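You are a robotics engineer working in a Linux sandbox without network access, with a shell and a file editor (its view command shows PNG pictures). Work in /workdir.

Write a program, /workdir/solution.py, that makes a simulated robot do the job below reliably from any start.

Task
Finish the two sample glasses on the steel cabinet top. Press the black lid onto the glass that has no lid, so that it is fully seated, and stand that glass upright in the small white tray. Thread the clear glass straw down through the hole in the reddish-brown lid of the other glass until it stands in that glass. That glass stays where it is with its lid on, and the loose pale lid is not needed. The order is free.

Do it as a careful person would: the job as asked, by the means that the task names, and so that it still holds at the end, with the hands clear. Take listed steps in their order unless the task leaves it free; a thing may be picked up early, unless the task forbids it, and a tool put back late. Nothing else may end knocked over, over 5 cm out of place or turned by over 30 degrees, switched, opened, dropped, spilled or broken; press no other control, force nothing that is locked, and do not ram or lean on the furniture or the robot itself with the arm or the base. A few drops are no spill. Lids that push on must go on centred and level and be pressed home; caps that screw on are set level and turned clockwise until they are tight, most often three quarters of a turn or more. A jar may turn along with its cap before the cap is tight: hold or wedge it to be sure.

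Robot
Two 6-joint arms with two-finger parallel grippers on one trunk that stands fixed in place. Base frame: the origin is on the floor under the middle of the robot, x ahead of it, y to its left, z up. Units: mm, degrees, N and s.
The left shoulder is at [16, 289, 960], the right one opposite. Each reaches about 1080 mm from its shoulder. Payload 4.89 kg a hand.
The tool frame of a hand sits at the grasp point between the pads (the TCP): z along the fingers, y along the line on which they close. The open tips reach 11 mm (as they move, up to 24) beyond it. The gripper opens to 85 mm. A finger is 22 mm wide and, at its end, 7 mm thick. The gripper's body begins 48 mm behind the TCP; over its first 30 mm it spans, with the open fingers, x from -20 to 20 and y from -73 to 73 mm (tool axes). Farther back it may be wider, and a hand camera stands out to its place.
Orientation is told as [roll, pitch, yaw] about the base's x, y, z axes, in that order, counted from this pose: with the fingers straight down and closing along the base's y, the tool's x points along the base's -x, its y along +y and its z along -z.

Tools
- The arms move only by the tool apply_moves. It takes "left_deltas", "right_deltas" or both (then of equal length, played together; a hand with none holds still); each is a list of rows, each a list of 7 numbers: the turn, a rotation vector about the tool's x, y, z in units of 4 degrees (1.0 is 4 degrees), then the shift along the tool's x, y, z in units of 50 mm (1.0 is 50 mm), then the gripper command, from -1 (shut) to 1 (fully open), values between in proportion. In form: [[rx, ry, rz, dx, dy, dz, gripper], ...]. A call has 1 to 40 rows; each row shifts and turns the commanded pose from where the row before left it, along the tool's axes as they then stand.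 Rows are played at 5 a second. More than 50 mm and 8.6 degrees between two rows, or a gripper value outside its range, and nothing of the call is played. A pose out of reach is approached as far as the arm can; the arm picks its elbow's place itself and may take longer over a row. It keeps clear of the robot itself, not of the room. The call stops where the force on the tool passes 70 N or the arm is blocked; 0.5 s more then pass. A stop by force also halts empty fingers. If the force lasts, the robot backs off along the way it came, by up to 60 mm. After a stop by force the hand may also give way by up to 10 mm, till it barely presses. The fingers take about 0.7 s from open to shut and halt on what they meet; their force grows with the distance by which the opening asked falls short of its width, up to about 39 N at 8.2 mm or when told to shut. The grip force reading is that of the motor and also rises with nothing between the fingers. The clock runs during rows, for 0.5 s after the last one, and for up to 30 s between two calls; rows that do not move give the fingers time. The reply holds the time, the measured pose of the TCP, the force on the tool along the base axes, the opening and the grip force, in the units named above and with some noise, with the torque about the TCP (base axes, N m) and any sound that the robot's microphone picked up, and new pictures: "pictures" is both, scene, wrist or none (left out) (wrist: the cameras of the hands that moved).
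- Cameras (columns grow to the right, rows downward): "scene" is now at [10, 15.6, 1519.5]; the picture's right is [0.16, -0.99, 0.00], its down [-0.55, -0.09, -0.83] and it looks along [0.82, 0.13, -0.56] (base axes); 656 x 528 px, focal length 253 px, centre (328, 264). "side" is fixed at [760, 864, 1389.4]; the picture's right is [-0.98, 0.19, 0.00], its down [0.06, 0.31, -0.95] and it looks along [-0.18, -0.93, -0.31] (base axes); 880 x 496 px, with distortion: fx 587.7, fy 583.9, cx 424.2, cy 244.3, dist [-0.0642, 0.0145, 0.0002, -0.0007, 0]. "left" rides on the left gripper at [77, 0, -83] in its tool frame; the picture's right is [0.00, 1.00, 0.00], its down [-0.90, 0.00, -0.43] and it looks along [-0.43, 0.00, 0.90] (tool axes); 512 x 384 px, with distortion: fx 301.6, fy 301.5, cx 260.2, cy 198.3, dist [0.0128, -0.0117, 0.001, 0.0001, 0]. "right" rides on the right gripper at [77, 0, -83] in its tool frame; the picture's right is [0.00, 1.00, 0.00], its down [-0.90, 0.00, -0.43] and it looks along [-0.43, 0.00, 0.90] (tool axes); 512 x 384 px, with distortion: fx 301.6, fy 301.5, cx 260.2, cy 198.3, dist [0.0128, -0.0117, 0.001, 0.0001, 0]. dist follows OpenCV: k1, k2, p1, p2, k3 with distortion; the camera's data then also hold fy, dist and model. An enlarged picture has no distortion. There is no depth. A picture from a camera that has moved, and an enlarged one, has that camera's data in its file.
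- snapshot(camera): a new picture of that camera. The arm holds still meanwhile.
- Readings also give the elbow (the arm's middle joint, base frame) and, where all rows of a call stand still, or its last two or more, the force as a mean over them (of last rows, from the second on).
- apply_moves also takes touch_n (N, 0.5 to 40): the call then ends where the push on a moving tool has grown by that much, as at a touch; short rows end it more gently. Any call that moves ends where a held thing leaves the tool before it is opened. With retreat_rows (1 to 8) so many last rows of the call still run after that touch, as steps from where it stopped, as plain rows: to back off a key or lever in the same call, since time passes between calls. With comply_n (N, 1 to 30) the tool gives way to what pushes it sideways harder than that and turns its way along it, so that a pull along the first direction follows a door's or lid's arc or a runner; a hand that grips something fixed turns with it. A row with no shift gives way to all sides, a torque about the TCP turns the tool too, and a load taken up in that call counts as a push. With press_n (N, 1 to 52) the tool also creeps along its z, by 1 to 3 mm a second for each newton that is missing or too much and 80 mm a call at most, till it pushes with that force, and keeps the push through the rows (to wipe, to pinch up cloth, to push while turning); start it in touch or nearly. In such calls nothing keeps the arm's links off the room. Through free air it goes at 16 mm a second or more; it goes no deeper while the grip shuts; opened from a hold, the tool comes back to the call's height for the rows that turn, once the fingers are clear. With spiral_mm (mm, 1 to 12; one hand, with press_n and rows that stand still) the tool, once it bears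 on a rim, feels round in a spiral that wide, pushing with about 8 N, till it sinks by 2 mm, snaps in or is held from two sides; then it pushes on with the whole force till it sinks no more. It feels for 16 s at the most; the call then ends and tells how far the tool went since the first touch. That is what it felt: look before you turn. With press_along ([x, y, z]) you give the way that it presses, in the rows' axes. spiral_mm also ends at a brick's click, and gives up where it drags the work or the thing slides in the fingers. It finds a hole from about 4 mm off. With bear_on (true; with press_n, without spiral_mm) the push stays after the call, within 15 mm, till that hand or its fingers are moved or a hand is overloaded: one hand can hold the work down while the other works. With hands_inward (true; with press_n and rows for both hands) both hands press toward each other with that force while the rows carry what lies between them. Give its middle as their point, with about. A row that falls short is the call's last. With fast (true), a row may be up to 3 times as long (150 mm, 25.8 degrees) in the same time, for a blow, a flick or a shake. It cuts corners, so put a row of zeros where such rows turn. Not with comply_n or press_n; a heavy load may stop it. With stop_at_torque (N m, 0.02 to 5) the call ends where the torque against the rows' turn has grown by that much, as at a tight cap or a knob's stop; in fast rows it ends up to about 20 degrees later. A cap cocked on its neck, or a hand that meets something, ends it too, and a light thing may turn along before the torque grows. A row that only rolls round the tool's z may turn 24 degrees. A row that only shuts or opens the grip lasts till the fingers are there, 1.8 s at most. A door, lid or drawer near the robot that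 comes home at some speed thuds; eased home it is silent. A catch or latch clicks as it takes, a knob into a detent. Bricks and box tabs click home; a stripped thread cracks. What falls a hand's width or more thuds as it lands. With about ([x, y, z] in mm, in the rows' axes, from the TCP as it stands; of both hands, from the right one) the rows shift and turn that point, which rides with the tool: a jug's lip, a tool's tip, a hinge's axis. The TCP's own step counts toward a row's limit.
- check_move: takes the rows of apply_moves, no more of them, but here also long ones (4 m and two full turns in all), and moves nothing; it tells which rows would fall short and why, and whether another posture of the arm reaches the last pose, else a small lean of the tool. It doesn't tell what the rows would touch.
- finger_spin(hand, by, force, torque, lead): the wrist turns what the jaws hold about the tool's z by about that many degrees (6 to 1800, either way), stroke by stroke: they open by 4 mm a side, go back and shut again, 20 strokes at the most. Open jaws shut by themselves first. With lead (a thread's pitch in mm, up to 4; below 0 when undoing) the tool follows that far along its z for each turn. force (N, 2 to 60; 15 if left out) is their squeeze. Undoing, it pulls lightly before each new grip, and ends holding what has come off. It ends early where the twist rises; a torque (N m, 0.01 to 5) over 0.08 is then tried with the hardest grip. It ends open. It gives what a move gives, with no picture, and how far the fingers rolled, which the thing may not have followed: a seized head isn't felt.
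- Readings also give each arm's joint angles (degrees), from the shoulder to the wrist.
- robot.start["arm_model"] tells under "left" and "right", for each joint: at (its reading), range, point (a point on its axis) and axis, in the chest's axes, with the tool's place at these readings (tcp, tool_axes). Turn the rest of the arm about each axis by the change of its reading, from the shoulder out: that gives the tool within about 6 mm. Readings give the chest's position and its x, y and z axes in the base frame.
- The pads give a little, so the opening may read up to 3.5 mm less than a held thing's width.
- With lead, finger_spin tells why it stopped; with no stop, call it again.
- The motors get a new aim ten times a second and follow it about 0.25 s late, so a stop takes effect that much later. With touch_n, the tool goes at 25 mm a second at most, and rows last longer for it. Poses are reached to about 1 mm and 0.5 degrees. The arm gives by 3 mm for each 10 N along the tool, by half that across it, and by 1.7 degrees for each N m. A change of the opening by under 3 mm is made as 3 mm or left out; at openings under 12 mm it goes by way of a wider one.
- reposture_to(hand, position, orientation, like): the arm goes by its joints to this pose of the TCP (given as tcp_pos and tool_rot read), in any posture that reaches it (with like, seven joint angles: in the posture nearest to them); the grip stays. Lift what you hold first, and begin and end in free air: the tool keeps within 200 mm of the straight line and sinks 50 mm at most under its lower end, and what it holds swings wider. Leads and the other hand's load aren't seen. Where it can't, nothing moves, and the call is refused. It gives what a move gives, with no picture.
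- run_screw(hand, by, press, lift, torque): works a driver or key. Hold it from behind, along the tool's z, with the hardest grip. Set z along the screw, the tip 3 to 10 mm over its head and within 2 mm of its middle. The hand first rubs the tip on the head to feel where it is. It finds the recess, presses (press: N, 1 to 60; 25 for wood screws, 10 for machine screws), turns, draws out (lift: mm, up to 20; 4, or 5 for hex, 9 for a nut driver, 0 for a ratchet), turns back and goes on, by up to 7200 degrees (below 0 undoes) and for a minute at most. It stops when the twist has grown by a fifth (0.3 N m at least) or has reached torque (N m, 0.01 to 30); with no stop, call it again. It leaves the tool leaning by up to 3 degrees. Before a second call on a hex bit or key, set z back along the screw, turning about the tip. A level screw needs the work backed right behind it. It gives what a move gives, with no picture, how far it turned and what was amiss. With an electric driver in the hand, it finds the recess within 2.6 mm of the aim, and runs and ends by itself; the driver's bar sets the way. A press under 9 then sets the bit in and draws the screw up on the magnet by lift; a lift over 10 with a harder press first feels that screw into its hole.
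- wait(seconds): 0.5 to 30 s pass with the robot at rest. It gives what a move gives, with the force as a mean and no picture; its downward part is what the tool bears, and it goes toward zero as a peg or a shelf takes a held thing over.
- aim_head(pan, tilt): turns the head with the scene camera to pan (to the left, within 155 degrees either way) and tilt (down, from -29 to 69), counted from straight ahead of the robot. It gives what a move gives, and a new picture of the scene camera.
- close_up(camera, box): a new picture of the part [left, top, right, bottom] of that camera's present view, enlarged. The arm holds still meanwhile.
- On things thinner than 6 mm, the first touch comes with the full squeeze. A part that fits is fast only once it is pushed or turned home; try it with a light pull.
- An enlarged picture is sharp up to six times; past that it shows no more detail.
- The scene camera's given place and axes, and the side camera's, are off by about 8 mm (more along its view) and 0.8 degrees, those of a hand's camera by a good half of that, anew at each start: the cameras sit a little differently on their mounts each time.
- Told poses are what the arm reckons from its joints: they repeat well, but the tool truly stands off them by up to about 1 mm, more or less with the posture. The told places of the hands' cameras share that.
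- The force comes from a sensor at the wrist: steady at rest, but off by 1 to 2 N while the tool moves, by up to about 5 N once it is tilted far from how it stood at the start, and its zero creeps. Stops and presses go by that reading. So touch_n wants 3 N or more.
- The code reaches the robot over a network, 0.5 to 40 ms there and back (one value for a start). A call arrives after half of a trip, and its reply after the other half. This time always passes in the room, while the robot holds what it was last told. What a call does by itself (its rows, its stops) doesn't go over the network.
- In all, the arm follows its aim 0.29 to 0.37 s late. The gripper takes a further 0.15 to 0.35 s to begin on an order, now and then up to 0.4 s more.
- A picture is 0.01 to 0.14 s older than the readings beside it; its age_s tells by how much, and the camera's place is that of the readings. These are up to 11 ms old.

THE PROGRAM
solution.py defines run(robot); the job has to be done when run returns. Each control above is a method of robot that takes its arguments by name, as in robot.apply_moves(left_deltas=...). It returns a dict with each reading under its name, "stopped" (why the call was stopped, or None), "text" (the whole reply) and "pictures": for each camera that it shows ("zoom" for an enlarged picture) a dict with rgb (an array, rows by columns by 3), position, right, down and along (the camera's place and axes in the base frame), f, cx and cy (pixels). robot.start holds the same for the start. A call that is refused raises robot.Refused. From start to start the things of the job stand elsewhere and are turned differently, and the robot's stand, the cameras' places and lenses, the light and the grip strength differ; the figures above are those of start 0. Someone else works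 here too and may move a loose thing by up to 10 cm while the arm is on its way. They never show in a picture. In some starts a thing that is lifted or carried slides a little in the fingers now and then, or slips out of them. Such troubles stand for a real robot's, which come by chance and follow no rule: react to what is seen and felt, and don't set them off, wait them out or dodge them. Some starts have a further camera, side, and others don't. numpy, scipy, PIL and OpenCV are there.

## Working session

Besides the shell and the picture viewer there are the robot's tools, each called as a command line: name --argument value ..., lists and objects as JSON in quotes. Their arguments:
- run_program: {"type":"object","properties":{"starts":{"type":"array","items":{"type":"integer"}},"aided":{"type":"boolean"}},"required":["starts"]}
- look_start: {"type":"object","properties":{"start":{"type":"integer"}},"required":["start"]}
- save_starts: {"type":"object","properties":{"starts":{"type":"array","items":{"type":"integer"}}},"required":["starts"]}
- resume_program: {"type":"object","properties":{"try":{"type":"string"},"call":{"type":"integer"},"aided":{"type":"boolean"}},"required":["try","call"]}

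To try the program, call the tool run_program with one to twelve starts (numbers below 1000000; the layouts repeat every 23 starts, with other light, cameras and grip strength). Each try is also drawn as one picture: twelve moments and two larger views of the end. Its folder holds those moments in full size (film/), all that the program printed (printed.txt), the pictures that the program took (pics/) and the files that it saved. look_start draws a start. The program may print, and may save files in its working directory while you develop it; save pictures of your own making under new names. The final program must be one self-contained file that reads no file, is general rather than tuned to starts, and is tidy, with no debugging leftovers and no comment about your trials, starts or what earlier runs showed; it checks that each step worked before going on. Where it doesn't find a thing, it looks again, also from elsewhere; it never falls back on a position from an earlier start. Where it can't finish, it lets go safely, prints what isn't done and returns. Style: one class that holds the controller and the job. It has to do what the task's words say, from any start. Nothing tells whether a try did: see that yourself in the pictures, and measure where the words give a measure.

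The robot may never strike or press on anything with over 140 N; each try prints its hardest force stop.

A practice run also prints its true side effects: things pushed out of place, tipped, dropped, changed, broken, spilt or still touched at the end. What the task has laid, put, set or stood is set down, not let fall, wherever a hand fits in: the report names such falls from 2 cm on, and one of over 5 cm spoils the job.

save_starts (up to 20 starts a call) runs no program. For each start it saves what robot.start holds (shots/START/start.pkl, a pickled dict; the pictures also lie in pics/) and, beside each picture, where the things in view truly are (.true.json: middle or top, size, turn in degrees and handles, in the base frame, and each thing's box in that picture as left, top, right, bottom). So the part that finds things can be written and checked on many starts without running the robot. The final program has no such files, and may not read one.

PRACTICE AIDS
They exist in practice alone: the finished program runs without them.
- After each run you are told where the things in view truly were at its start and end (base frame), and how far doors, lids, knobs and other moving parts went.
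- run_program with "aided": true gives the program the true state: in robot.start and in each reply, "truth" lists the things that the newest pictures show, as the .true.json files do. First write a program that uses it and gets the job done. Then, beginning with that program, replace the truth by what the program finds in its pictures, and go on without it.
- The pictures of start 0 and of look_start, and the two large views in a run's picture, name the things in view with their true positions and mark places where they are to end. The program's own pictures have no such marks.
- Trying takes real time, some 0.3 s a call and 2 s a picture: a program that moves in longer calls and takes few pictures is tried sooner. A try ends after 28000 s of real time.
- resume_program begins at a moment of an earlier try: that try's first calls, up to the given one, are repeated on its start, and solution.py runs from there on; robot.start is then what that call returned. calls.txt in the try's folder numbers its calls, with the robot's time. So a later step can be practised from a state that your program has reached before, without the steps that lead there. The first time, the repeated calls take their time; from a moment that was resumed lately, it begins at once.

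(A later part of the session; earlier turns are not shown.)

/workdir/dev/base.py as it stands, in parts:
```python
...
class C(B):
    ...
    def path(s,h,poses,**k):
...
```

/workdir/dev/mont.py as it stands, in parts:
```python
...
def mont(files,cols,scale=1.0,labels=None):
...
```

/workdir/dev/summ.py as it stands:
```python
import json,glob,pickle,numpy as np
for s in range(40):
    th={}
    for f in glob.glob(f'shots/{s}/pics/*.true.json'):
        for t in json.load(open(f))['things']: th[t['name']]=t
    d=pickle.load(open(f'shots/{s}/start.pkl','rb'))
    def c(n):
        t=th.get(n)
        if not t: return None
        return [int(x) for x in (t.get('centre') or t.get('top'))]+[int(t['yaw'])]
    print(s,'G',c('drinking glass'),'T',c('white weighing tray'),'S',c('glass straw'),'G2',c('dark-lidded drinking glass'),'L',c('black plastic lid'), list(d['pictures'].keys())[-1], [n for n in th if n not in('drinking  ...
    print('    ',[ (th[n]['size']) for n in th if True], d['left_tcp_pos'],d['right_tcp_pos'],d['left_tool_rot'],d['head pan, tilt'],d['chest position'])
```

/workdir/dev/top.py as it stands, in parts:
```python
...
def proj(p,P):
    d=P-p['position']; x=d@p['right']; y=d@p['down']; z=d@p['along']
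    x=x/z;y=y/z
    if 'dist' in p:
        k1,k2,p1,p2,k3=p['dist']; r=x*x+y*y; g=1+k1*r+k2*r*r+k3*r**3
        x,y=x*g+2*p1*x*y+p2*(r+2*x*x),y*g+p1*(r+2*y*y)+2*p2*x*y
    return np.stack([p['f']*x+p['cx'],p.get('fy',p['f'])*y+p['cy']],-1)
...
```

```bash
cd /workdir; python dev/summ.py 2>&1 | head -60; cat shots/0/pics/*scene*.true.json | head -80
```

```text
0 G [620, 218, 985, 93] T [831, 170, 913, -104] S [578, -61, 915, 103] G2 [711, -165, 985, -178] L [460, 35, 927, -45] side []
     [[72.0, 70.0, 148.0], [116.0, 86.0], [200.0, 8.0, 8.0], [72.0, 70.0, 148.0], [75.0, 75.0, 33.0], [70.0, 70.0, 15.0]] [342.7, 183.0, 1316.9] [371.9, -110.3, 1297.5] [0.0, 0.1, 0.0] [9.2, 34.0] [-0.0, 0.0, 960.1]
1 G [501, 147, 985, 151] T [655, -12, 913, 43] S [595, -148, 915, 164] G2 [821, -176, 985, -171] L [495, 0, 927, -45] side []
     [[72.0, 70.0, 148.0], [116.0, 86.0], [200.0, 8.0, 8.0], [72.0, 70.0, 148.0], [75.0, 75.0, 33.0]] [365.1, 131.1, 1310.5] [362.4, -139.6, 1317.2] [0.0, 0.0, 0.0] [-9.2, 35.5] [-0.2, 0.2, 960.1]
2 G [619, 246, 985, -163] T [831, 127, 913, -123] S [729, -266, 915, 62] G2 [697, -137, 985, 101] L [530, -35, 927, -45] side []
     [[72.0, 70.0, 148.0], [116.0, 86.0], [200.0, 8.0, 8.0], [72.0, 70.0, 148.0], [75.0, 75.0, 33.0], [70.0, 70.0, 15.0]] [483.6, 283.2, 1250.1] [375.6, -97.1, 1249.7] [0.0, 0.0, 0.0] [-7.5, 37.6] [0.1, 0.1, 960.0]
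3 G [771, -34, 985, 148] T [843, 121, 913, -43] S [530, -171, 915, 154] G2 [839, -140, 985, -15] L [460, -35, 927, -45] side []
     [[72.0, 70.0, 148.0], [116.0, 86.0], [200.0, 8.0, 8.0], [72.0, 70.0, 148.0], [75.0, 75.0, 33.0]] [373.0, 106.9, 1250.6] [334.5, -196.9, 1345.5] [0.1, -0.2, -0.1] [-3.5, 41.8] [0.2, -0.1, 960.0]
4 G [511, 127, 985, -137] T [824, 235, 913, 56] S [549, -92, 915, -113] G2 [858, -15, 985, 16] L [460, -35, 927, -45] side []
     [[72.0, 70.0, 148.0], [116.0, 86.0], [200.0, 8.0, 8.0], [72.0, 70.0, 148.0], [75.0, 75.0, 33.0]] [397.1, 259.9, 1285.0] [441.6, -174.0, 1249.3] [0.1, -0.1, 0.0] [15.9, 38.9] [-0.1, 0.1, 959.7]
5 G [612, 239, 985, 145] T [773, 302, 913, -65] S [677, -170, 915, 167] G2 [847, 144, 985, -132] L [460, 35, 927, -45] side []
     [[72.0, 70.0, 148.0], [116.0, 86.0], [200.0, 8.0, 8.0], [72.0, 70.0, 148.0], [75.0, 75.0, 33.0]] [422.7, 368.0, 1250.0] [373.0, -106.1, 1315.0] [0.0, 0.0, 0.0] [11.3, 33.1] [0.0, 0.2, 960.1]
6 G [572, -67, 985, -12] T [905, 221, 913, -100] S [653, -173, 915, -127] G2 [773, 104, 985, 108] L [460, 36, 927, -45] side []
     [[72.0, 70.0, 148.0], [116.0, 86.0], [200.0, 8.0, 8.0], [72.0, 70.0, 148.0], [75.0, 75.0, 33.0]] [343.2, 180.8, 1314.2] [368.9, -120.5, 1292.3] [0.0, -0.1, -0.2] [-5.6, 29.6] [-0.2, -0.0, 960.0]
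7 G [526, 180, 985, -4] T [875, 46, 913, -80] S [627, -196, 915, -131] G2 [661, -271, 985, 105] L [460, -35, 927, -45] side []
     [[72.0, 70.0, 148.0], [116.0, 86.0], [200.0, 8.0, 8.0], [72.0, 70.0, 148.0], [75.0, 75.0, 33.0], [70.0, 70.0, 15.0]] [362.4, 138.9, 1270.8] [351.6, -162.8, 1325.0] [0.0, 0.0, 0.1] [-7.6, 39.4] [-0.1, -0.1, 960.0]
8 G [447, 127, 985, 84] T [595, 222, 913, 132] S [682, -226, 915, -3] G2 [600, 50, 985, 148] L [460, -35, 927, -45] side []
     [[72.0, 70.0, 148.0], [116.0, 86.0], [200.0, 8.0, 8.0], [72.0, 70.0, 148.0], [70.0, 70.0, 15.0], [75.0, 75.0, 33.0]] [350.2, 167.3, 1334.7] [448.4, -154.4, 1249.9] [0.0, 0.0, 0.1] [3.3, 50.2] [0.1, 0.1, 960.0]
9 G [586, 234, 985, 48] T [708, 304, 913, 20] S [645, -246, 915, -40] G2 [734, -27, 985, -11] L [460, -35, 927, -45] side []
     [[72.0, 70.0, 148.0], [116.0, 86.0], [200.0, 8.0, 8.0], [72.0, 70.0, 148.0], [75.0, 75.0, 33.0], [70.0, 70.0, 15.0]] [383.3, 279.7, 1305.2] [377.8, -90.1, 1316.2] [0.0, 0.1, 0.1] [-2.8, 41.7] [-0.2, -0.0, 960.2]
10 G [605, 116, 985, 3] T [824, 161, 913, -80] S [562, -104, 915, -126] G2 [774, -152, 985, -39] L [424, 0, 927, -45] side []
     [[72.0, 70.0, 148.0], [116.0, 86.0], [200.0, 8.0, 8.0], [72.0, 70.0, 148.0], [75.0, 75.0, 33.0], [70.0, 70.0, 15.0]] [359.0, 149.6, 1314.5] [444.0, -166.6, 1249.7] [0.2, 0.0, -0.1] [14.2, 33.7] [0.0, -0.0, 960.0]
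11 G [769, 38, 985, -31] T [674, 269, 913, 30] S [697, -143, 915, -145] G2 [802, -162, 985, 119] L [460, -35, 927, -45] side []
     [[72.0, 70.0, 148.0], [116.0, 86.0], [200.0, 8.0, 8.0], [72.0, 70.0, 148.0], [75.0, 75.0, 33.0], [70.0, 70.0, 15.0]] [344.3, 178.4, 1298.8] [423.8, -212.1, 1249.6] [0.0, -0.1, 0.0] [10.5, 32.5] [0.0, -0.1, 960.2]
12 G [516, 202, 985, 132] T [690, 161, 913, 55] S [591, -198, 915, 126] G2 [795, -36, 985, -139] L [495, 0, 927, -45] side []
     [[72.0, 70.0, 148.0], [116.0, 86.0], [200.0, 8.0, 8.0], [72.0, 70.0, 148.0], [75.0, 75.0, 33.0]] [341.0, 184.6, 1309.2] [371.5, -112.1, 1249.9] [0.0, 0.0, -0.1] [7.6, 38.8] [0.1, -0.0, 960.1]
13 G [541, -101, 985, 117] T [615, 322, 913, -42] S [769, -78, 915, -109] G2 [756, 168, 985, -17] L [460, -35, 927, -45] side []
     [[72.0, 70.0, 148.0], [116.0, 86.0], [200.0, 8.0, 8.0], [72.0, 70.0, 148.0], [75.0, 75.0, 33.0]] [348.1, 172.0, 1304.3] [430.1, -201.3, 1274.4] [0.0, 0.0, 0.0] [12.4, 35.4] [0.2, 0.0, 960.0]
14 G [626, 81, 985, -45] T [696, 207, 913, -5] S [534, 56, 915, 149] G2 [824, 104, 985, -29] L [424, 0, 927, -45] side []
     [[72.0, 70.0, 148.0], [116.0, 86.0], [200.0, 8.0, 8.0], [72.0, 70.0, 148.0], [75.0, 75.0, 33.0]] [412.4, 233.8, 1280.4] [378.1, -86.9, 1250.0] [0.0, 0.0, 0.0] [9.1, 35.2] [0.0, -0.1, 960.0]
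15 G [816, 167, 985, -52] T [667, 246, 913, -64] S [605, -73, 915, -43] G2 [770, -181, 985, -1] L [460, -35, 927, -45] side []
     [[72.0, 70.0, 148.0], [116.0, 86.0], [200.0, 8.0, 8.0], [72.0, 70.0, 148.0], [75.0, 75.0, 33.0]] [335.7, 195.3, 1299.8] [376.9, -91.2, 1318.6] [0.0, 0.0, 0.1] [-2.1, 39.2] [0.1, 0.0, 960.1]
16 G [575, 190, 985, 117] T [824, 209, 913, -38] S [682, -187, 915, 73] G2 [731, 98, 985, 151] L [460, 35, 927, -45] side []
     [[72.0, 70.0, 148.0], [116.0, 86.0], [200.0, 8.0, 8.0], [72.0, 70.0, 148.0], [75.0, 75.0, 33.0]] [381.0, 282.8, 1323.2] [371.3, -112.4, 1250.3] [0.0, 0.0, 0.0] [5.9, 36.9] [0.0, 0.1, 960.1]
17 G [635, -14, 985, 103] T [580, 174, 913, -111] S [540, -236, 915, -51] G2 [861, 11, 985, -157] L [495, -71, 927, -45] side ['weighing tray']
     [[72.0, 70.0, 148.0], [116.0, 86.0], [200.0, 8.0, 8.0], [72.0, 70.0, 148.0], [125.0, 95.0, 12.0], [75.0, 75.0, 33.0]] [430.9, 197.3, 1250.7] [361.4, -141.2, 1306.8] [0.0, -0.1, 0.1] [11.5, 41.9] [0.1, 0.1, 960.0]
18 G [339, 8, 985, -115] T [793, 247, 913, 84] S [559, -189, 915, -29] G2 [747, -135, 985, 172] L [460, -35, 927, -45] side []
     [[72.0, 70.0, 148.0], [116.0, 86.0], [200.0, 8.0, 8.0], [72.0, 70.0, 148.0], [75.0, 75.0, 33.0], [70.0, 70.0, 15.0]] [353.4, 159.7, 1330.9] [424.5, -212.2, 1249.8] [0.0, 0.0, 0.1] [9.2, 49.6] [-0.0, -0.1, 960.0]
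19 G [571, 93, 985, 119] T [912, 157, 913, -85] S [637, -218, 915, -140] G2 [737, -89, 985, 4] L [460, -35, 927, -45] side []
     [[72.0, 70.0, 148.0], [116.0, 86.0], [200.0, 8.0, 8.0], [72.0, 70.0, 148.0], [75.0, 75.0, 33.0]] [344.6, 178.3, 1309.3] [345.1, -177.6, 1294.0] [0.0, 0.0, 0.0] [-12.4, 43.8] [0.0, 0.0, 959.9]
20 G [718, -87, 985, -121] T [800, 150, 913, -4] S [535, -220, 915, 148] G2 [785, -152, 985, -46] L [424, 0, 927, -45] side []
     [[72.0, 70.0, 148.0], [116.0, 86.0], [200.0, 8.0, 8.0], [72.0, 70.0, 148.0], [75.0, 75.0, 33.0]] [376.7, 93.7, 1307.3] [350.0, -168.1, 1321.0] [0.0, 0.0, 0.1] [9.7, 43.6] [0.1, -0.0, 960.1]
21 G [753, -173, 985, 50] T [636, 116, 913, -124] S [564, -220, 915, 163] G2 [786, -31, 985, 165] L [495, -71, 927, -45] side []
     [[72.0, 70.0, 148.0], [116.0, 86.0], [200.0, 8.0, 8.0], [72.0, 70.0, 148.0], [75.0, 75.0, 33.0]] [374.7, 102.0, 1282.7] [341.8, -183.7, 1296.6] [0.0, 0.0, 0.0] [0.1, 42.2] [-0.0, -0.1, 960.0]
22 G [669, 269, 985, 41] T [824, 116, 913, 84] S [612, -54, 915, 143] G2 [657, -239, 985, 86] L [424, 0, 927, -45] side []
     [[72.0, 70.0, 148.0], [116.0, 86.0], [200.0, 8.0, 8.0], [72.0, 70.0, 148.0], [75.0, 75.0, 33.0], [70.0, 70.0, 15.0]] [458.7, 322.5, 1277.3] [380.6, -73.6, 1283.9] [0.0, 0.0, 0.0] [3.3, 45.6] [0.1, 0.0, 960.0]
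23 G [620, 219, 985, 93] T [831, 171, 913, -104] S [578, -61, 915, 103] G2 [711, -165, 985, -178] L [460, 36, 927, -45] side []
     [[72.0, 70.0, 148.0], [116.0, 86.0], [200.0, 8.0, 8.0], [72.0, 70.0, 148.0], [75.0, 75.0, 33.0], [70.0, 70.0, 15.0]] [318.8, 221.3, 1336.9] [383.0, -61.3, 1249.9] [0.0, 0.0, 0.1] [0.1, 41.9] [0.0, 0.1, 960.0]
24 G [501, 147, 985, 151] T [655, -12, 913, 43] S [595, -148, 915, 164] G2 [821, -176, 985, -171] L [495, 0, 927, -45] side ['weighing tray']
     [[72.0, 70.0, 148.0], [116.0, 86.0], [200.0, 8.0, 8.0], [72.0, 70.0, 148.0], [75.0, 75.0, 33.0], [70.0, 70.0, 15.0], [125.0, 95.0, 12.0]] [359.8, 145.6, 1284.9] [446.5, -160.1, 1249.6] [0.0, 0.0, 0.0] [6.8, 43.6] [0.2, 0.3, 960.0]
25 G [619, 246, 985, -163] T [831, 127, 913, -123] S [729, -266, 915, 62] G2 [697, -137, 985, 101] L [530, -35, 927, -45] side []
     [[72.0, 70.0, 148.0], [116.0, 86.0], [200.0, 8.0, 8.0], [72.0, 70.0, 148.0], [70.0, 70.0, 15.0], [75.0, 75.0, 33.0]] [338.3, 189.3, 1321.0] [368.5, -122.7, 1297.7] [0.0, 0.2, 0.2] [1.6, 36.6] [-0.0, -0.0, 960.0]
26 G [771, -34, 985, 148] T [843, 121, 913, -43] S [530, -171, 915, 154] G2 [839, -140, 985, -15] L [460, -35, 927, -45] side []
     [[72.0, 70.0, 148.0], [116.0, 86.0], [200.0, 8.0, 8.0], [72.0, 70.0, 148.0], [75.0, 75.0, 33.0]] [368.5, 120.8, 1320.3] [422.7, -214.8, 1250.2] [0.0, 0.0, 0.0] [7.7, 32.2] [-0.0, -0.0, 960.0]
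27 G [511, 127, 985, -137] T [824, 235, 913, 56] S [549, -92, 915, -113] G2 [858, -15, 985, 16] L [460, -35, 927, -45] side []
     [[72.0, 70.0, 148.0], [116.0, 86.0], [200.0, 8.0, 8.0], [72.0, 70.0, 148.0], [75.0, 75.0, 33.0]] [341.5, 183.9, 1315.4] [446.5, -161.1, 1250.4] [0.0, -0.1, 0.0] [10.5, 36.0] [0.0, -0.1, 960.0]
28 G [612, 239, 985, 145] T [773, 302, 913, -65] S [677, -170, 915, 167] G2 [847, 144, 985, -132] L [460, 35, 927, -45] side []
     [[72.0, 70.0, 148.0], [116.0, 86.0], [200.0, 8.0, 8.0], [72.0, 70.0, 148.0], [75.0, 75.0, 33.0]] [394.2, 263.6, 1283.6] [385.4, -45.1, 1318.2] [0.0, 0.0, 0.0] [5.5, 32.6] [0.0, 0.2, 960.2]
29 G [572, -67, 985, -12] T [905, 221, 913, -100] S [653, -173, 915, -127] G2 [773, 104, 985, 108] L [460, 36, 927, -45] side []
     [[72.0, 70.0, 148.0], [116.0, 86.0], [200.0, 8.0, 8.0], [72.0, 70.0, 148.0], [75.0, 75.0, 33.0]] [345.8, 175.5, 1284.8] [428.3, -203.8, 1249.8] [0.0, 0.0, 0.0] [-3.3, 28.7] [0.1, -0.1, 960.0]
{"time_s": 0.0, "things": [{"name": "drinking glass", "centre": [620.0, 218.0, 985.0], "size": [72.0, 70.0, 148.0], "yaw": 93.0, "tilt": 0, "foot_top_z": [911.0, 1059.0], "box": [286, 266, 311, 314]}, {"name": "white weighing tray", "top": [831.0, 170.0, 913.0], "size": [116.0, 86.0], "yaw": -104.0}, {"name": "glass straw", "centre": [578.0, -61.0, 915.0], "size": [200.0, 8.0, 8.0], "yaw": 103.0, "tilt": 0, "foot_top_z": [911.0, 919.0], "box": [352, 322, 416, 328]}, {"name": "dark-lidded drinking glass", "centre": [711.0, -165.0, 985.0], "size": [72.0, 70.0, 148.0], "yaw": -178.0, "tilt": 0, "foot_top_z": [911.0, 1059.0], "box": [403, 265, 432, 306]}, {"name": "black plastic lid", "centre": [460.0, 35.0, 927.0], "size": [75.0, 75.0, 33.0], "yaw": -45.0, "tilt": 0, "foot_top_z": [911.0, 944.0], "box": [337, 335, 364,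 363]}, {"name": "dark bamboo lid", "centre": [711.0, -165.0, 1058.0], "size": [70.0, 70.0, 15.0], "yaw": -178.0, "tilt": 0, "foot_top_z": [1050.0, 1065.0], "box": [410, 258, 433, 272]}]}
```

View /workdir/start0/pics/000_scene.png

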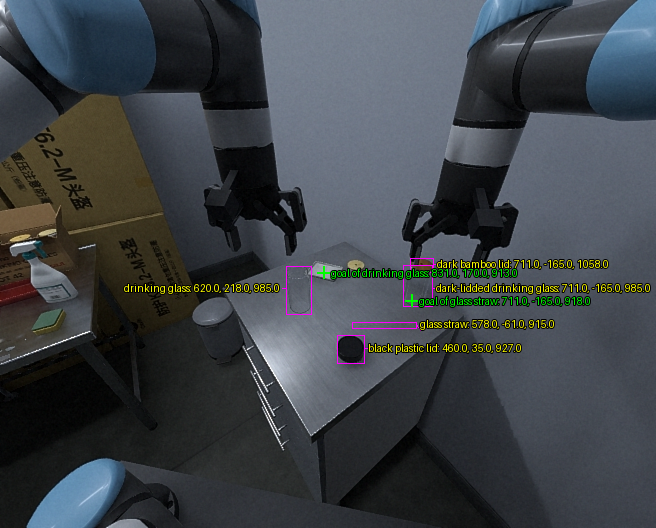

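View /workdir/start0/pics/000_side.png

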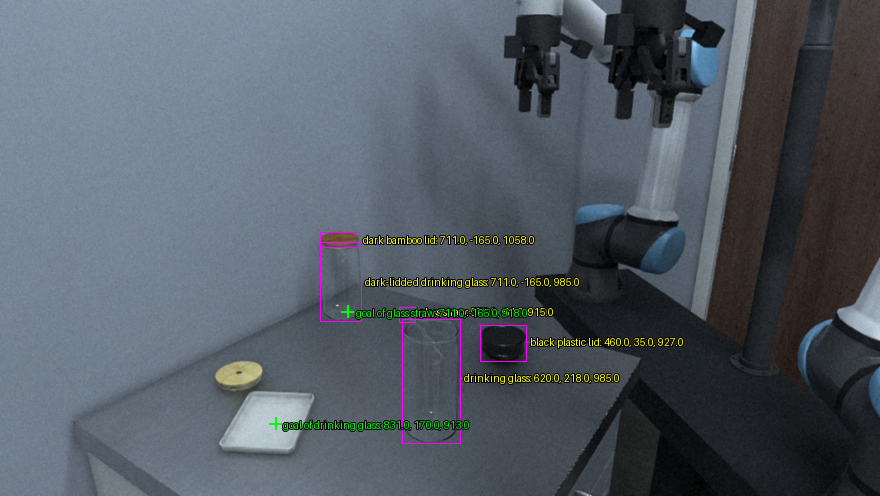

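```bash
cd /workdir; python -c "
import pickle
d=pickle.load(open('shots/0/start.pkl','rb'))
import pprint
pprint.pprint(d['arm_model'],width=200)
print(d.keys())
print(d['text'])
"; ls runs | tail -5; cat runs/027_start8/solution.py | tail -30; cat runs/027_start8/calls.txt | cut -c1-200
```

```text
{'left': {'at': [18.68, -13.7, 0.0, 75.35, 61.53, 90.01, 18.7],
          'axis': [[0.0, 0.0, -1.0], [0.3202, 0.9473, 0.0], [0.0, 0.0, 0.0], [0.3202, 0.9473, 0.0], [-0.3202, -0.9473, 0.0], [0.9473, -0.3202, -0.002], [0.0018, -0.0007, 1.0]],
          'point': [[60.0, 420.0, 0.0], [15.8, 289.3, 0.0], [15.8, 289.3, 0.0], [-37.6, 445.6, 412.9], [289.2, 335.1, 599.1], [248.5, 214.8, 599.1], [343.1, 182.9, 498.9]],
          'range': [[-170.0, 170.0], [-95.0, 112.0], [0.0, 0.0], [2.0, 164.0], [-66.0, 273.0], [-170.0, 170.0], [-175.0, 175.0]],
          'slides': [False, False, False, False, False, False, False],
          'tcp': [342.8, 183.0, 356.8],
          'tool_axes': [[-1.0, -0.0004, 0.0018], [-0.0004, 1.0, 0.0007], [-0.0018, 0.0007, -1.0]]},
 'right': {'at': [27.03, -5.47, 0.0, 71.91, 66.38, 89.97, 27.01],
           'axis': [[0.0, 0.0, 1.0], [-0.4544, 0.8908, 0.0], [0.0, 0.0, 0.0], [-0.4544, 0.8908, 0.0], [0.4544, -0.8908, 0.0], [-0.8908, -0.4544, 0.001], [-0.0012, 0.0, -1.0]],
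           'point': [[60.0, -420.0, 0.0], [-2.7, -297.1, 0.0], [-2.7, -297.1, 0.0], [20.8, -432.2, 423.1], [340.8, -268.9, 579.7], [283.1, -155.7, 579.7], [372.1, -110.3, 479.6]],
           'range': [[-170.0, 170.0], [-95.0, 112.0], [0.0, 0.0], [2.0, 164.0], [-66.0, 273.0], [-170.0, 170.0], [-175.0, 175.0]],
           'slides': [False, False, False, False, False, False, False],
           'tcp': [371.9, -110.3, 337.6],
           'tool_axes': [[-1.0, -0.0002, 0.0012], [-0.0002, 1.0, 0.0], [-0.0012, 0.0, -1.0]]}}
dict_keys(['stopped', 'text', 'clock', 'left_tcp_pos', 'left_tool_rot', 'left_wrist_force', 'left_wrist_torque', 'left_grip_width', 'left_grip_force', 'left_joint angles', 'left_elbow', 'right_tcp_pos', 'right_tool_rot', 'right_wrist_force', 'right_wrist_torque', 'right_grip_width', 'right_grip_force', 'right_joint angles', 'right_elbow', 'chest position', 'chest axes', 'head pan, tilt', 'pictures', 'arm_model'])
clock: 0.0
left_tcp_pos: [342.7, 183.0, 1316.9]
left_tool_rot: [0.0, 0.1, 0.0]
left_wrist_force: [0.0, 0.0, 0.0]
left_wrist_torque: [0.0, 0.0, 0.0]
left_grip_width: 85.2
left_grip_force: 0.0
left_joint angles: [18.7, -13.7, 0.0, 75.3, 61.5, 90.0, 18.7]
left_elbow: [-38.0, 445.9, 1373.1]
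right_tcp_pos: [371.9, -110.3, 1297.5]
right_tool_rot: [0.0, 0.1, 0.0]
right_wrist_force: [0.0, 0.0, 0.0]
right_wrist_torque: [0.0, 0.0, 0.0]
right_grip_width: 85.2
right_grip_force: 0.0
right_joint angles: [27.0, -5.5, 0.0, 71.9, 66.4, 90.0, 27.0]
right_elbow: [21.0, -431.8, 1383.0]
chest position: [-0.0, 0.0, 960.1]
chest axes: [[1.0, 0.0, 0.0], [0.0, 1.0, 0.0], [0.0, 0.0, 1.0]]
head pan, tilt: [9.2, 34.0]
087_start8
088_start8
089_start8
090_start8
091_start8
    G=np.array(T['drinking glass']['centre'])*[1,1,0]; L=np.array(T['black plastic lid']['centre'])*[1,1,0]
    R=rpy([0,0,0])
    N=('black plastic lid','drinking glass')
    RR=rpy([0,-70,45]); ax=RR[:,2]
    def q(f,*a,**k):
        with contextlib.redirect_stdout(io.StringIO()): return f(*a,**k)
    q(b.line,'right',[350,-330,1300],R)
    b.line('left',L+[0,1,1250],R)
    b.line('left',L+[0,1,1000],R); b.line('left',L+[0,1,938],R,step=15); b.grip('left',-1)
    b.line('left',L+[0,1,1150],R); b.line('left',G+[0,1,1200],R)
    b.line('right',G+[0,0,1130]-130*ax,RR)
    b.line('right',G+[0,0,1020]-90*ax,RR)
    b.line('right',G+[0,0,1020]-5*ax,RR,step=15)
    b.grip('right',-1)
    def t():
        r=b.call('snapshot',camera='left')
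        return [(t.get('centre'),t.get('tilt')) for t in r.get('truth',[]) if t['name'] in N]
    a=np.array([0,0,27.])
    def mv(z,roll=0,dy=0,step=1,turn=1):
        Rk=rpy([roll,0,0])
        r0=q(b.line,'left',G+[0,1+dy,1059+z]-Rk@a,Rk,step=step,turn=turn,about=a); r=q(b.still,'left',4)
        p,Rm=b.pose('left')
        print(z,roll,dy,p+Rm@a-G-[0,0,1059],r['left_tool_rot'],r['left_wrist_force'],r['left_wrist_torque'],r['right_tcp_pos'],b.extra(r0),t())
        return r0
    mv(15,10,4,20,4); mv(2,10,4,2)
    for dy in (1,-2,-4): mv(2,10,dy)
    for z in (1,0,-1,-2,-3): mv(z,10,-4)
    for roll in (8,6,4,3,2,1,0,-1): mv(-3,roll,-4)
    for z in (-5,-7,-9,-11,-13,-15,-17,-19,-21): mv(z,0,-1)
    b.zoom('side',G+[0,0,1060],60)
1 1.9 s apply_moves
2 3.9 s apply_moves
3 5.9 s apply_moves
4 7.5 s apply_moves
5 9.8 s apply_moves
6 11.6 s apply_moves
7 13.2 s apply_moves
8 16.5 s apply_moves
9 17.9 s apply_moves
10 19.7 s apply_moves
11 22.0 s apply_moves
12 23.6 s apply_moves
13 25.0 s apply_moves
14 25.1 s snapshot
15 27.1 s apply_moves
16 28.5 s apply_moves
17 28.6 s snapshot
18 29.8 s apply_moves
19 31.2 s apply_moves
20 31.2 s snapshot
21 32.5 s apply_moves
22 33.9 s apply_moves
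23 33.9 s snapshot
24 35.0 s apply_moves
25 36.4 s apply_moves
26 36.4 s snapshot
27 37.3 s apply_moves
28 38.7 s apply_moves
29 38.7 s snapshot
30 39.6 s apply_moves
31 41.0 s apply_moves
32 41.0 s snapshot
33 41.9 s apply_moves
34 43.3 s apply_moves
35 43.3 s snapshot
36 44.2 s apply_moves
37 45.6 s apply_moves
38 45.6 s snapshot
39 46.5 s apply_moves
40 47.9 s apply_moves
41 47.9 s snapshot
42 49.0 s apply_moves
43 50.4 s apply_moves
44 50.4 s snapshot
45 51.5 s apply_moves
46 52.9 s apply_moves
47 52.9 s snapshot
48 54.2 s apply_moves
49 55.6 s apply_moves
50 55.6 s snapshot
51 56.5 s apply_moves
52 57.9 s apply_moves
53 57.9 s snapshot
54 59.0 s apply_moves
55 60.4 s apply_moves
56 60.4 s snapshot
57 61.3 s apply_moves
58 62.7 s apply_moves
59 62.7 s snapshot
60 63.5 s apply_moves
61 65.0 s apply_moves
62 65.0 s snapshot
63 65.8 s apply_moves
64 67.3 s apply_moves
65 67.3 s snapshot
66 68.7 s apply_moves
67 70.2 s apply_moves
68 70.2 s snapshot
69 71.2 s apply_moves
70 72.7 s apply_moves
71 72.7 s snapshot
72 73.7 s apply_moves
73 75.2 s apply_moves
74 75.2 s snapshot
75 76.2 s apply_moves
76 77.7 s apply_moves
77 77.7 s snapshot
78 78.7 s apply_moves
79 80.2 s apply_moves
80 80.2 s snapshot
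81 81.2 s apply_moves
82 82.7 s apply_moves
83 82.7 s snapshot
84 83.7 s apply_moves
85 85.1 s apply_moves
86 85.2 s snapshot
87 86.2 s apply_moves
88 87.6 s apply_moves
89 87.7 s snapshot
90 88.7 s apply_moves
91 90.1 s apply_moves
92 90.2 s snapshot
93 90.2 s snapshot
94 90.2 s close_up
```

```bash
cd /workdir; cat dev/mont.py; cat > dev/tab.py <<'E'
import pickle,numpy as np,cv2,sys,json
sys.path.insert(0,'dev')
from mont import mont
from top import proj
from scipy.ndimage import map_coordinates,gaussian_filter
from scipy.optimize import minimize
def outline(x,y,a,L1,L2):
    u=np.array([np.cos(a+np.pi/4),np.sin(a+np.pi/4),0]); v=np.array([np.cos(a-np.pi/4),np.sin(a-np.pi/4),0])
    c=np.array([x,y,911.]); return np.array([c,c+L1*u,c+L1*u+L2*v,c+L2*v])
def score(p,g,par,d=5):
    C=outline(*par); m=C.mean(0); s=0; out=[]
    for i in range(4):
        a,b=C[i],C[(i+1)%4]; t=np.linspace(.03,.97,60)[:,None]; P=a+(b-a)*t
        n=m-(a+b)/2; n/=np.linalg.norm(n)
        v=[map_coordinates(g,(proj(p,P+k*d*n)-.5).T[::-1],order=1) for k in (1,-1)]
        out.append(np.mean(np.minimum(abs(v[0]-v[1]),.3)))
    return out
res={}
ims=[]
for s in range(23):
    p=pickle.load(open(f'shots/{s}/start.pkl','rb'))['pictures']['scene']
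    g=gaussian_filter(np.log(p['rgb'].mean(2)+8),0.7)
    best=max(((sum(score(p,g,(x,y,np.radians(a),610,610),10)),x,y,a) for x in range(200,300,12) for y in range(-60,160,12) for a in (-3,0,3)))
    r=minimize(lambda z:-sum(score(p,g,(z[0],z[1],np.radians(z[2]/5),z[3],z[4]))),[best[1],best[2],best[3]*5,610,610],method='Nelder-Mead',options=dict(initial_simplex=np.array([best[1],best[2],best[3]*5,610,610])+np.vstack([np.zeros(5),8*np.eye(5)])))
    z=r.x; par=(z[0],z[1],np.radians(z[2]/5),z[3],z[4]); C=outline(*par)
    print(s,np.round([z[0],z[1],z[2]/5,z[3],z[4]],1),np.round(score(p,g,par),2),'wall',round(np.mean(C[2:,0]-C[2:,1])))
    res[s]=C.tolist()
    im=p['rgb'][...,::-1].copy(); cv2.polylines(im,[proj(p,C).astype(np.int32)],True,(0,255,0)); ims.append(im[150:480,120:560])
json.dump(res,open('dev/tables.json','w'))
cv2.imwrite('/tmp/m1.png',mont(ims[:12],4))
E
time python dev/tab.py
```

```text
import sys,cv2,numpy as np
def mont(files,cols,scale=1.0,labels=None):
    ims=[cv2.imread(f) if isinstance(f,str) else f for f in files]
    ims=[cv2.resize(i,None,fx=scale,fy=scale,interpolation=cv2.INTER_AREA if scale<1 else cv2.INTER_CUBIC) for i in ims]
    h=max(i.shape[0] for i in ims); w=max(i.shape[1] for i in ims)
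    rows=(len(ims)+cols-1)//cols
    out=np.zeros((rows*h,cols*w,3),np.uint8)
    for k,i in enumerate(ims):
        y,x=k//cols*h,k%cols*w
        out[y:y+i.shape[0],x:x+i.shape[1]]=i
        if labels: cv2.putText(out,str(labels[k]),(x+4,y+16),cv2.FONT_HERSHEY_SIMPLEX,0.5,(0,255,255),1)
    return out
if __name__=='__main__':
    out,cols,scale=sys.argv[1],int(sys.argv[2]),float(sys.argv[3])
    fs=sys.argv[4:]
    cv2.imwrite(out,mont(fs,cols,scale,['/'.join(f.split('/')[-3:]).replace('/pics/','/') for f in fs]))
0 [2.465e+02 8.840e+01 6.000e-01 6.182e+02 6.055e+02] [0.3  0.14 0.05 0.3 ] wall 1010
1 [281.1  78.1   0.  598.4 621.6] [0.3  0.01 0.09 0.3 ] wall 1082
2 [272.3  96.5  -2.8 632.3 611.8] [0.16 0.1  0.08 0.19] wall 1062
3 [245.   19.2   0.8 616.7 607.9] [0.3  0.16 0.09 0.3 ] wall 1079
4 [2.486e+02 3.400e+01 6.000e-01 6.121e+02 6.055e+02] [0.3  0.16 0.06 0.3 ] wall 1067
5 [ 2.486e+02  8.960e+01 -1.000e-01  6.167e+02  6.014e+02] [0.3  0.14 0.07 0.3 ] wall 1010
6 [2.504e+02 1.122e+02 2.000e-01 6.339e+02 6.086e+02] [0.3  0.15 0.08 0.3 ] wall 997
7 [ 2.435e+02  4.300e+00 -2.000e-01  6.226e+02  6.119e+02] [0.3  0.18 0.1  0.3 ] wall 1106
8 [2.617e+02 5.670e+01 2.000e-01 6.143e+02 6.088e+02] [0.3  0.14 0.08 0.02] wall 1064
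9 [2.427e+02 3.060e+01 5.000e-01 6.058e+02 6.002e+02] [0.3  0.15 0.08 0.3 ] wall 1057
10 [2.014e+02 7.770e+01 4.000e-01 6.180e+02 6.009e+02] [0.3  0.14 0.08 0.3 ] wall 971
11 [258.9  27.3   0.9 646.2 611.1] [0.3  0.14 0.03 0.3 ] wall 1089
12 [288.4  71.5  -0.  607.1 612.5] [0.3  0.14 0.09 0.29] wall 1083
13 [252.6  50.2  -0.  615.4 607.1] [0.3  0.15 0.08 0.02] wall 1061
14 [205.3  93.   -1.  606.5 592.4] [0.3  0.16 0.09 0.3 ] wall 957
15 [239.5  28.7  -1.  609.1 617.6] [0.3  0.01 0.08 0.3 ] wall 1091
16 [2.496e+02 1.137e+02 5.000e-01 6.162e+02 5.959e+02] [0.3  0.15 0.1  0.3 ] wall 975
17 [2.746e+02 1.700e+00 2.000e-01 6.060e+02 6.172e+02] [0.3  0.11 0.03 0.29] wall 1144
18 [ 2.523e+02  3.570e+01 -2.000e-01  6.281e+02  5.880e+02] [0.3  0.15 0.03 0.3 ] wall 1050
19 [2.533e+02 3.410e+01 3.000e-01 6.035e+02 6.175e+02] [0.3  0.16 0.04 0.29] wall 1090
20 [205.5  65.9  -1.  602.9 609.7] [0.3  0.16 0.04 0.3 ] wall 1009
21 [282.5  -4.7   0.8 616.4 607.5] [0.3  0.15 0.07 0.3 ] wall 1140
22 [216.8  65.4   1.1 627.1 610.8] [0.3  0.15 0.07 0.3 ] wall 1006
real	0m7.847s
user	0m7.305s
sys	0m0.325s
```

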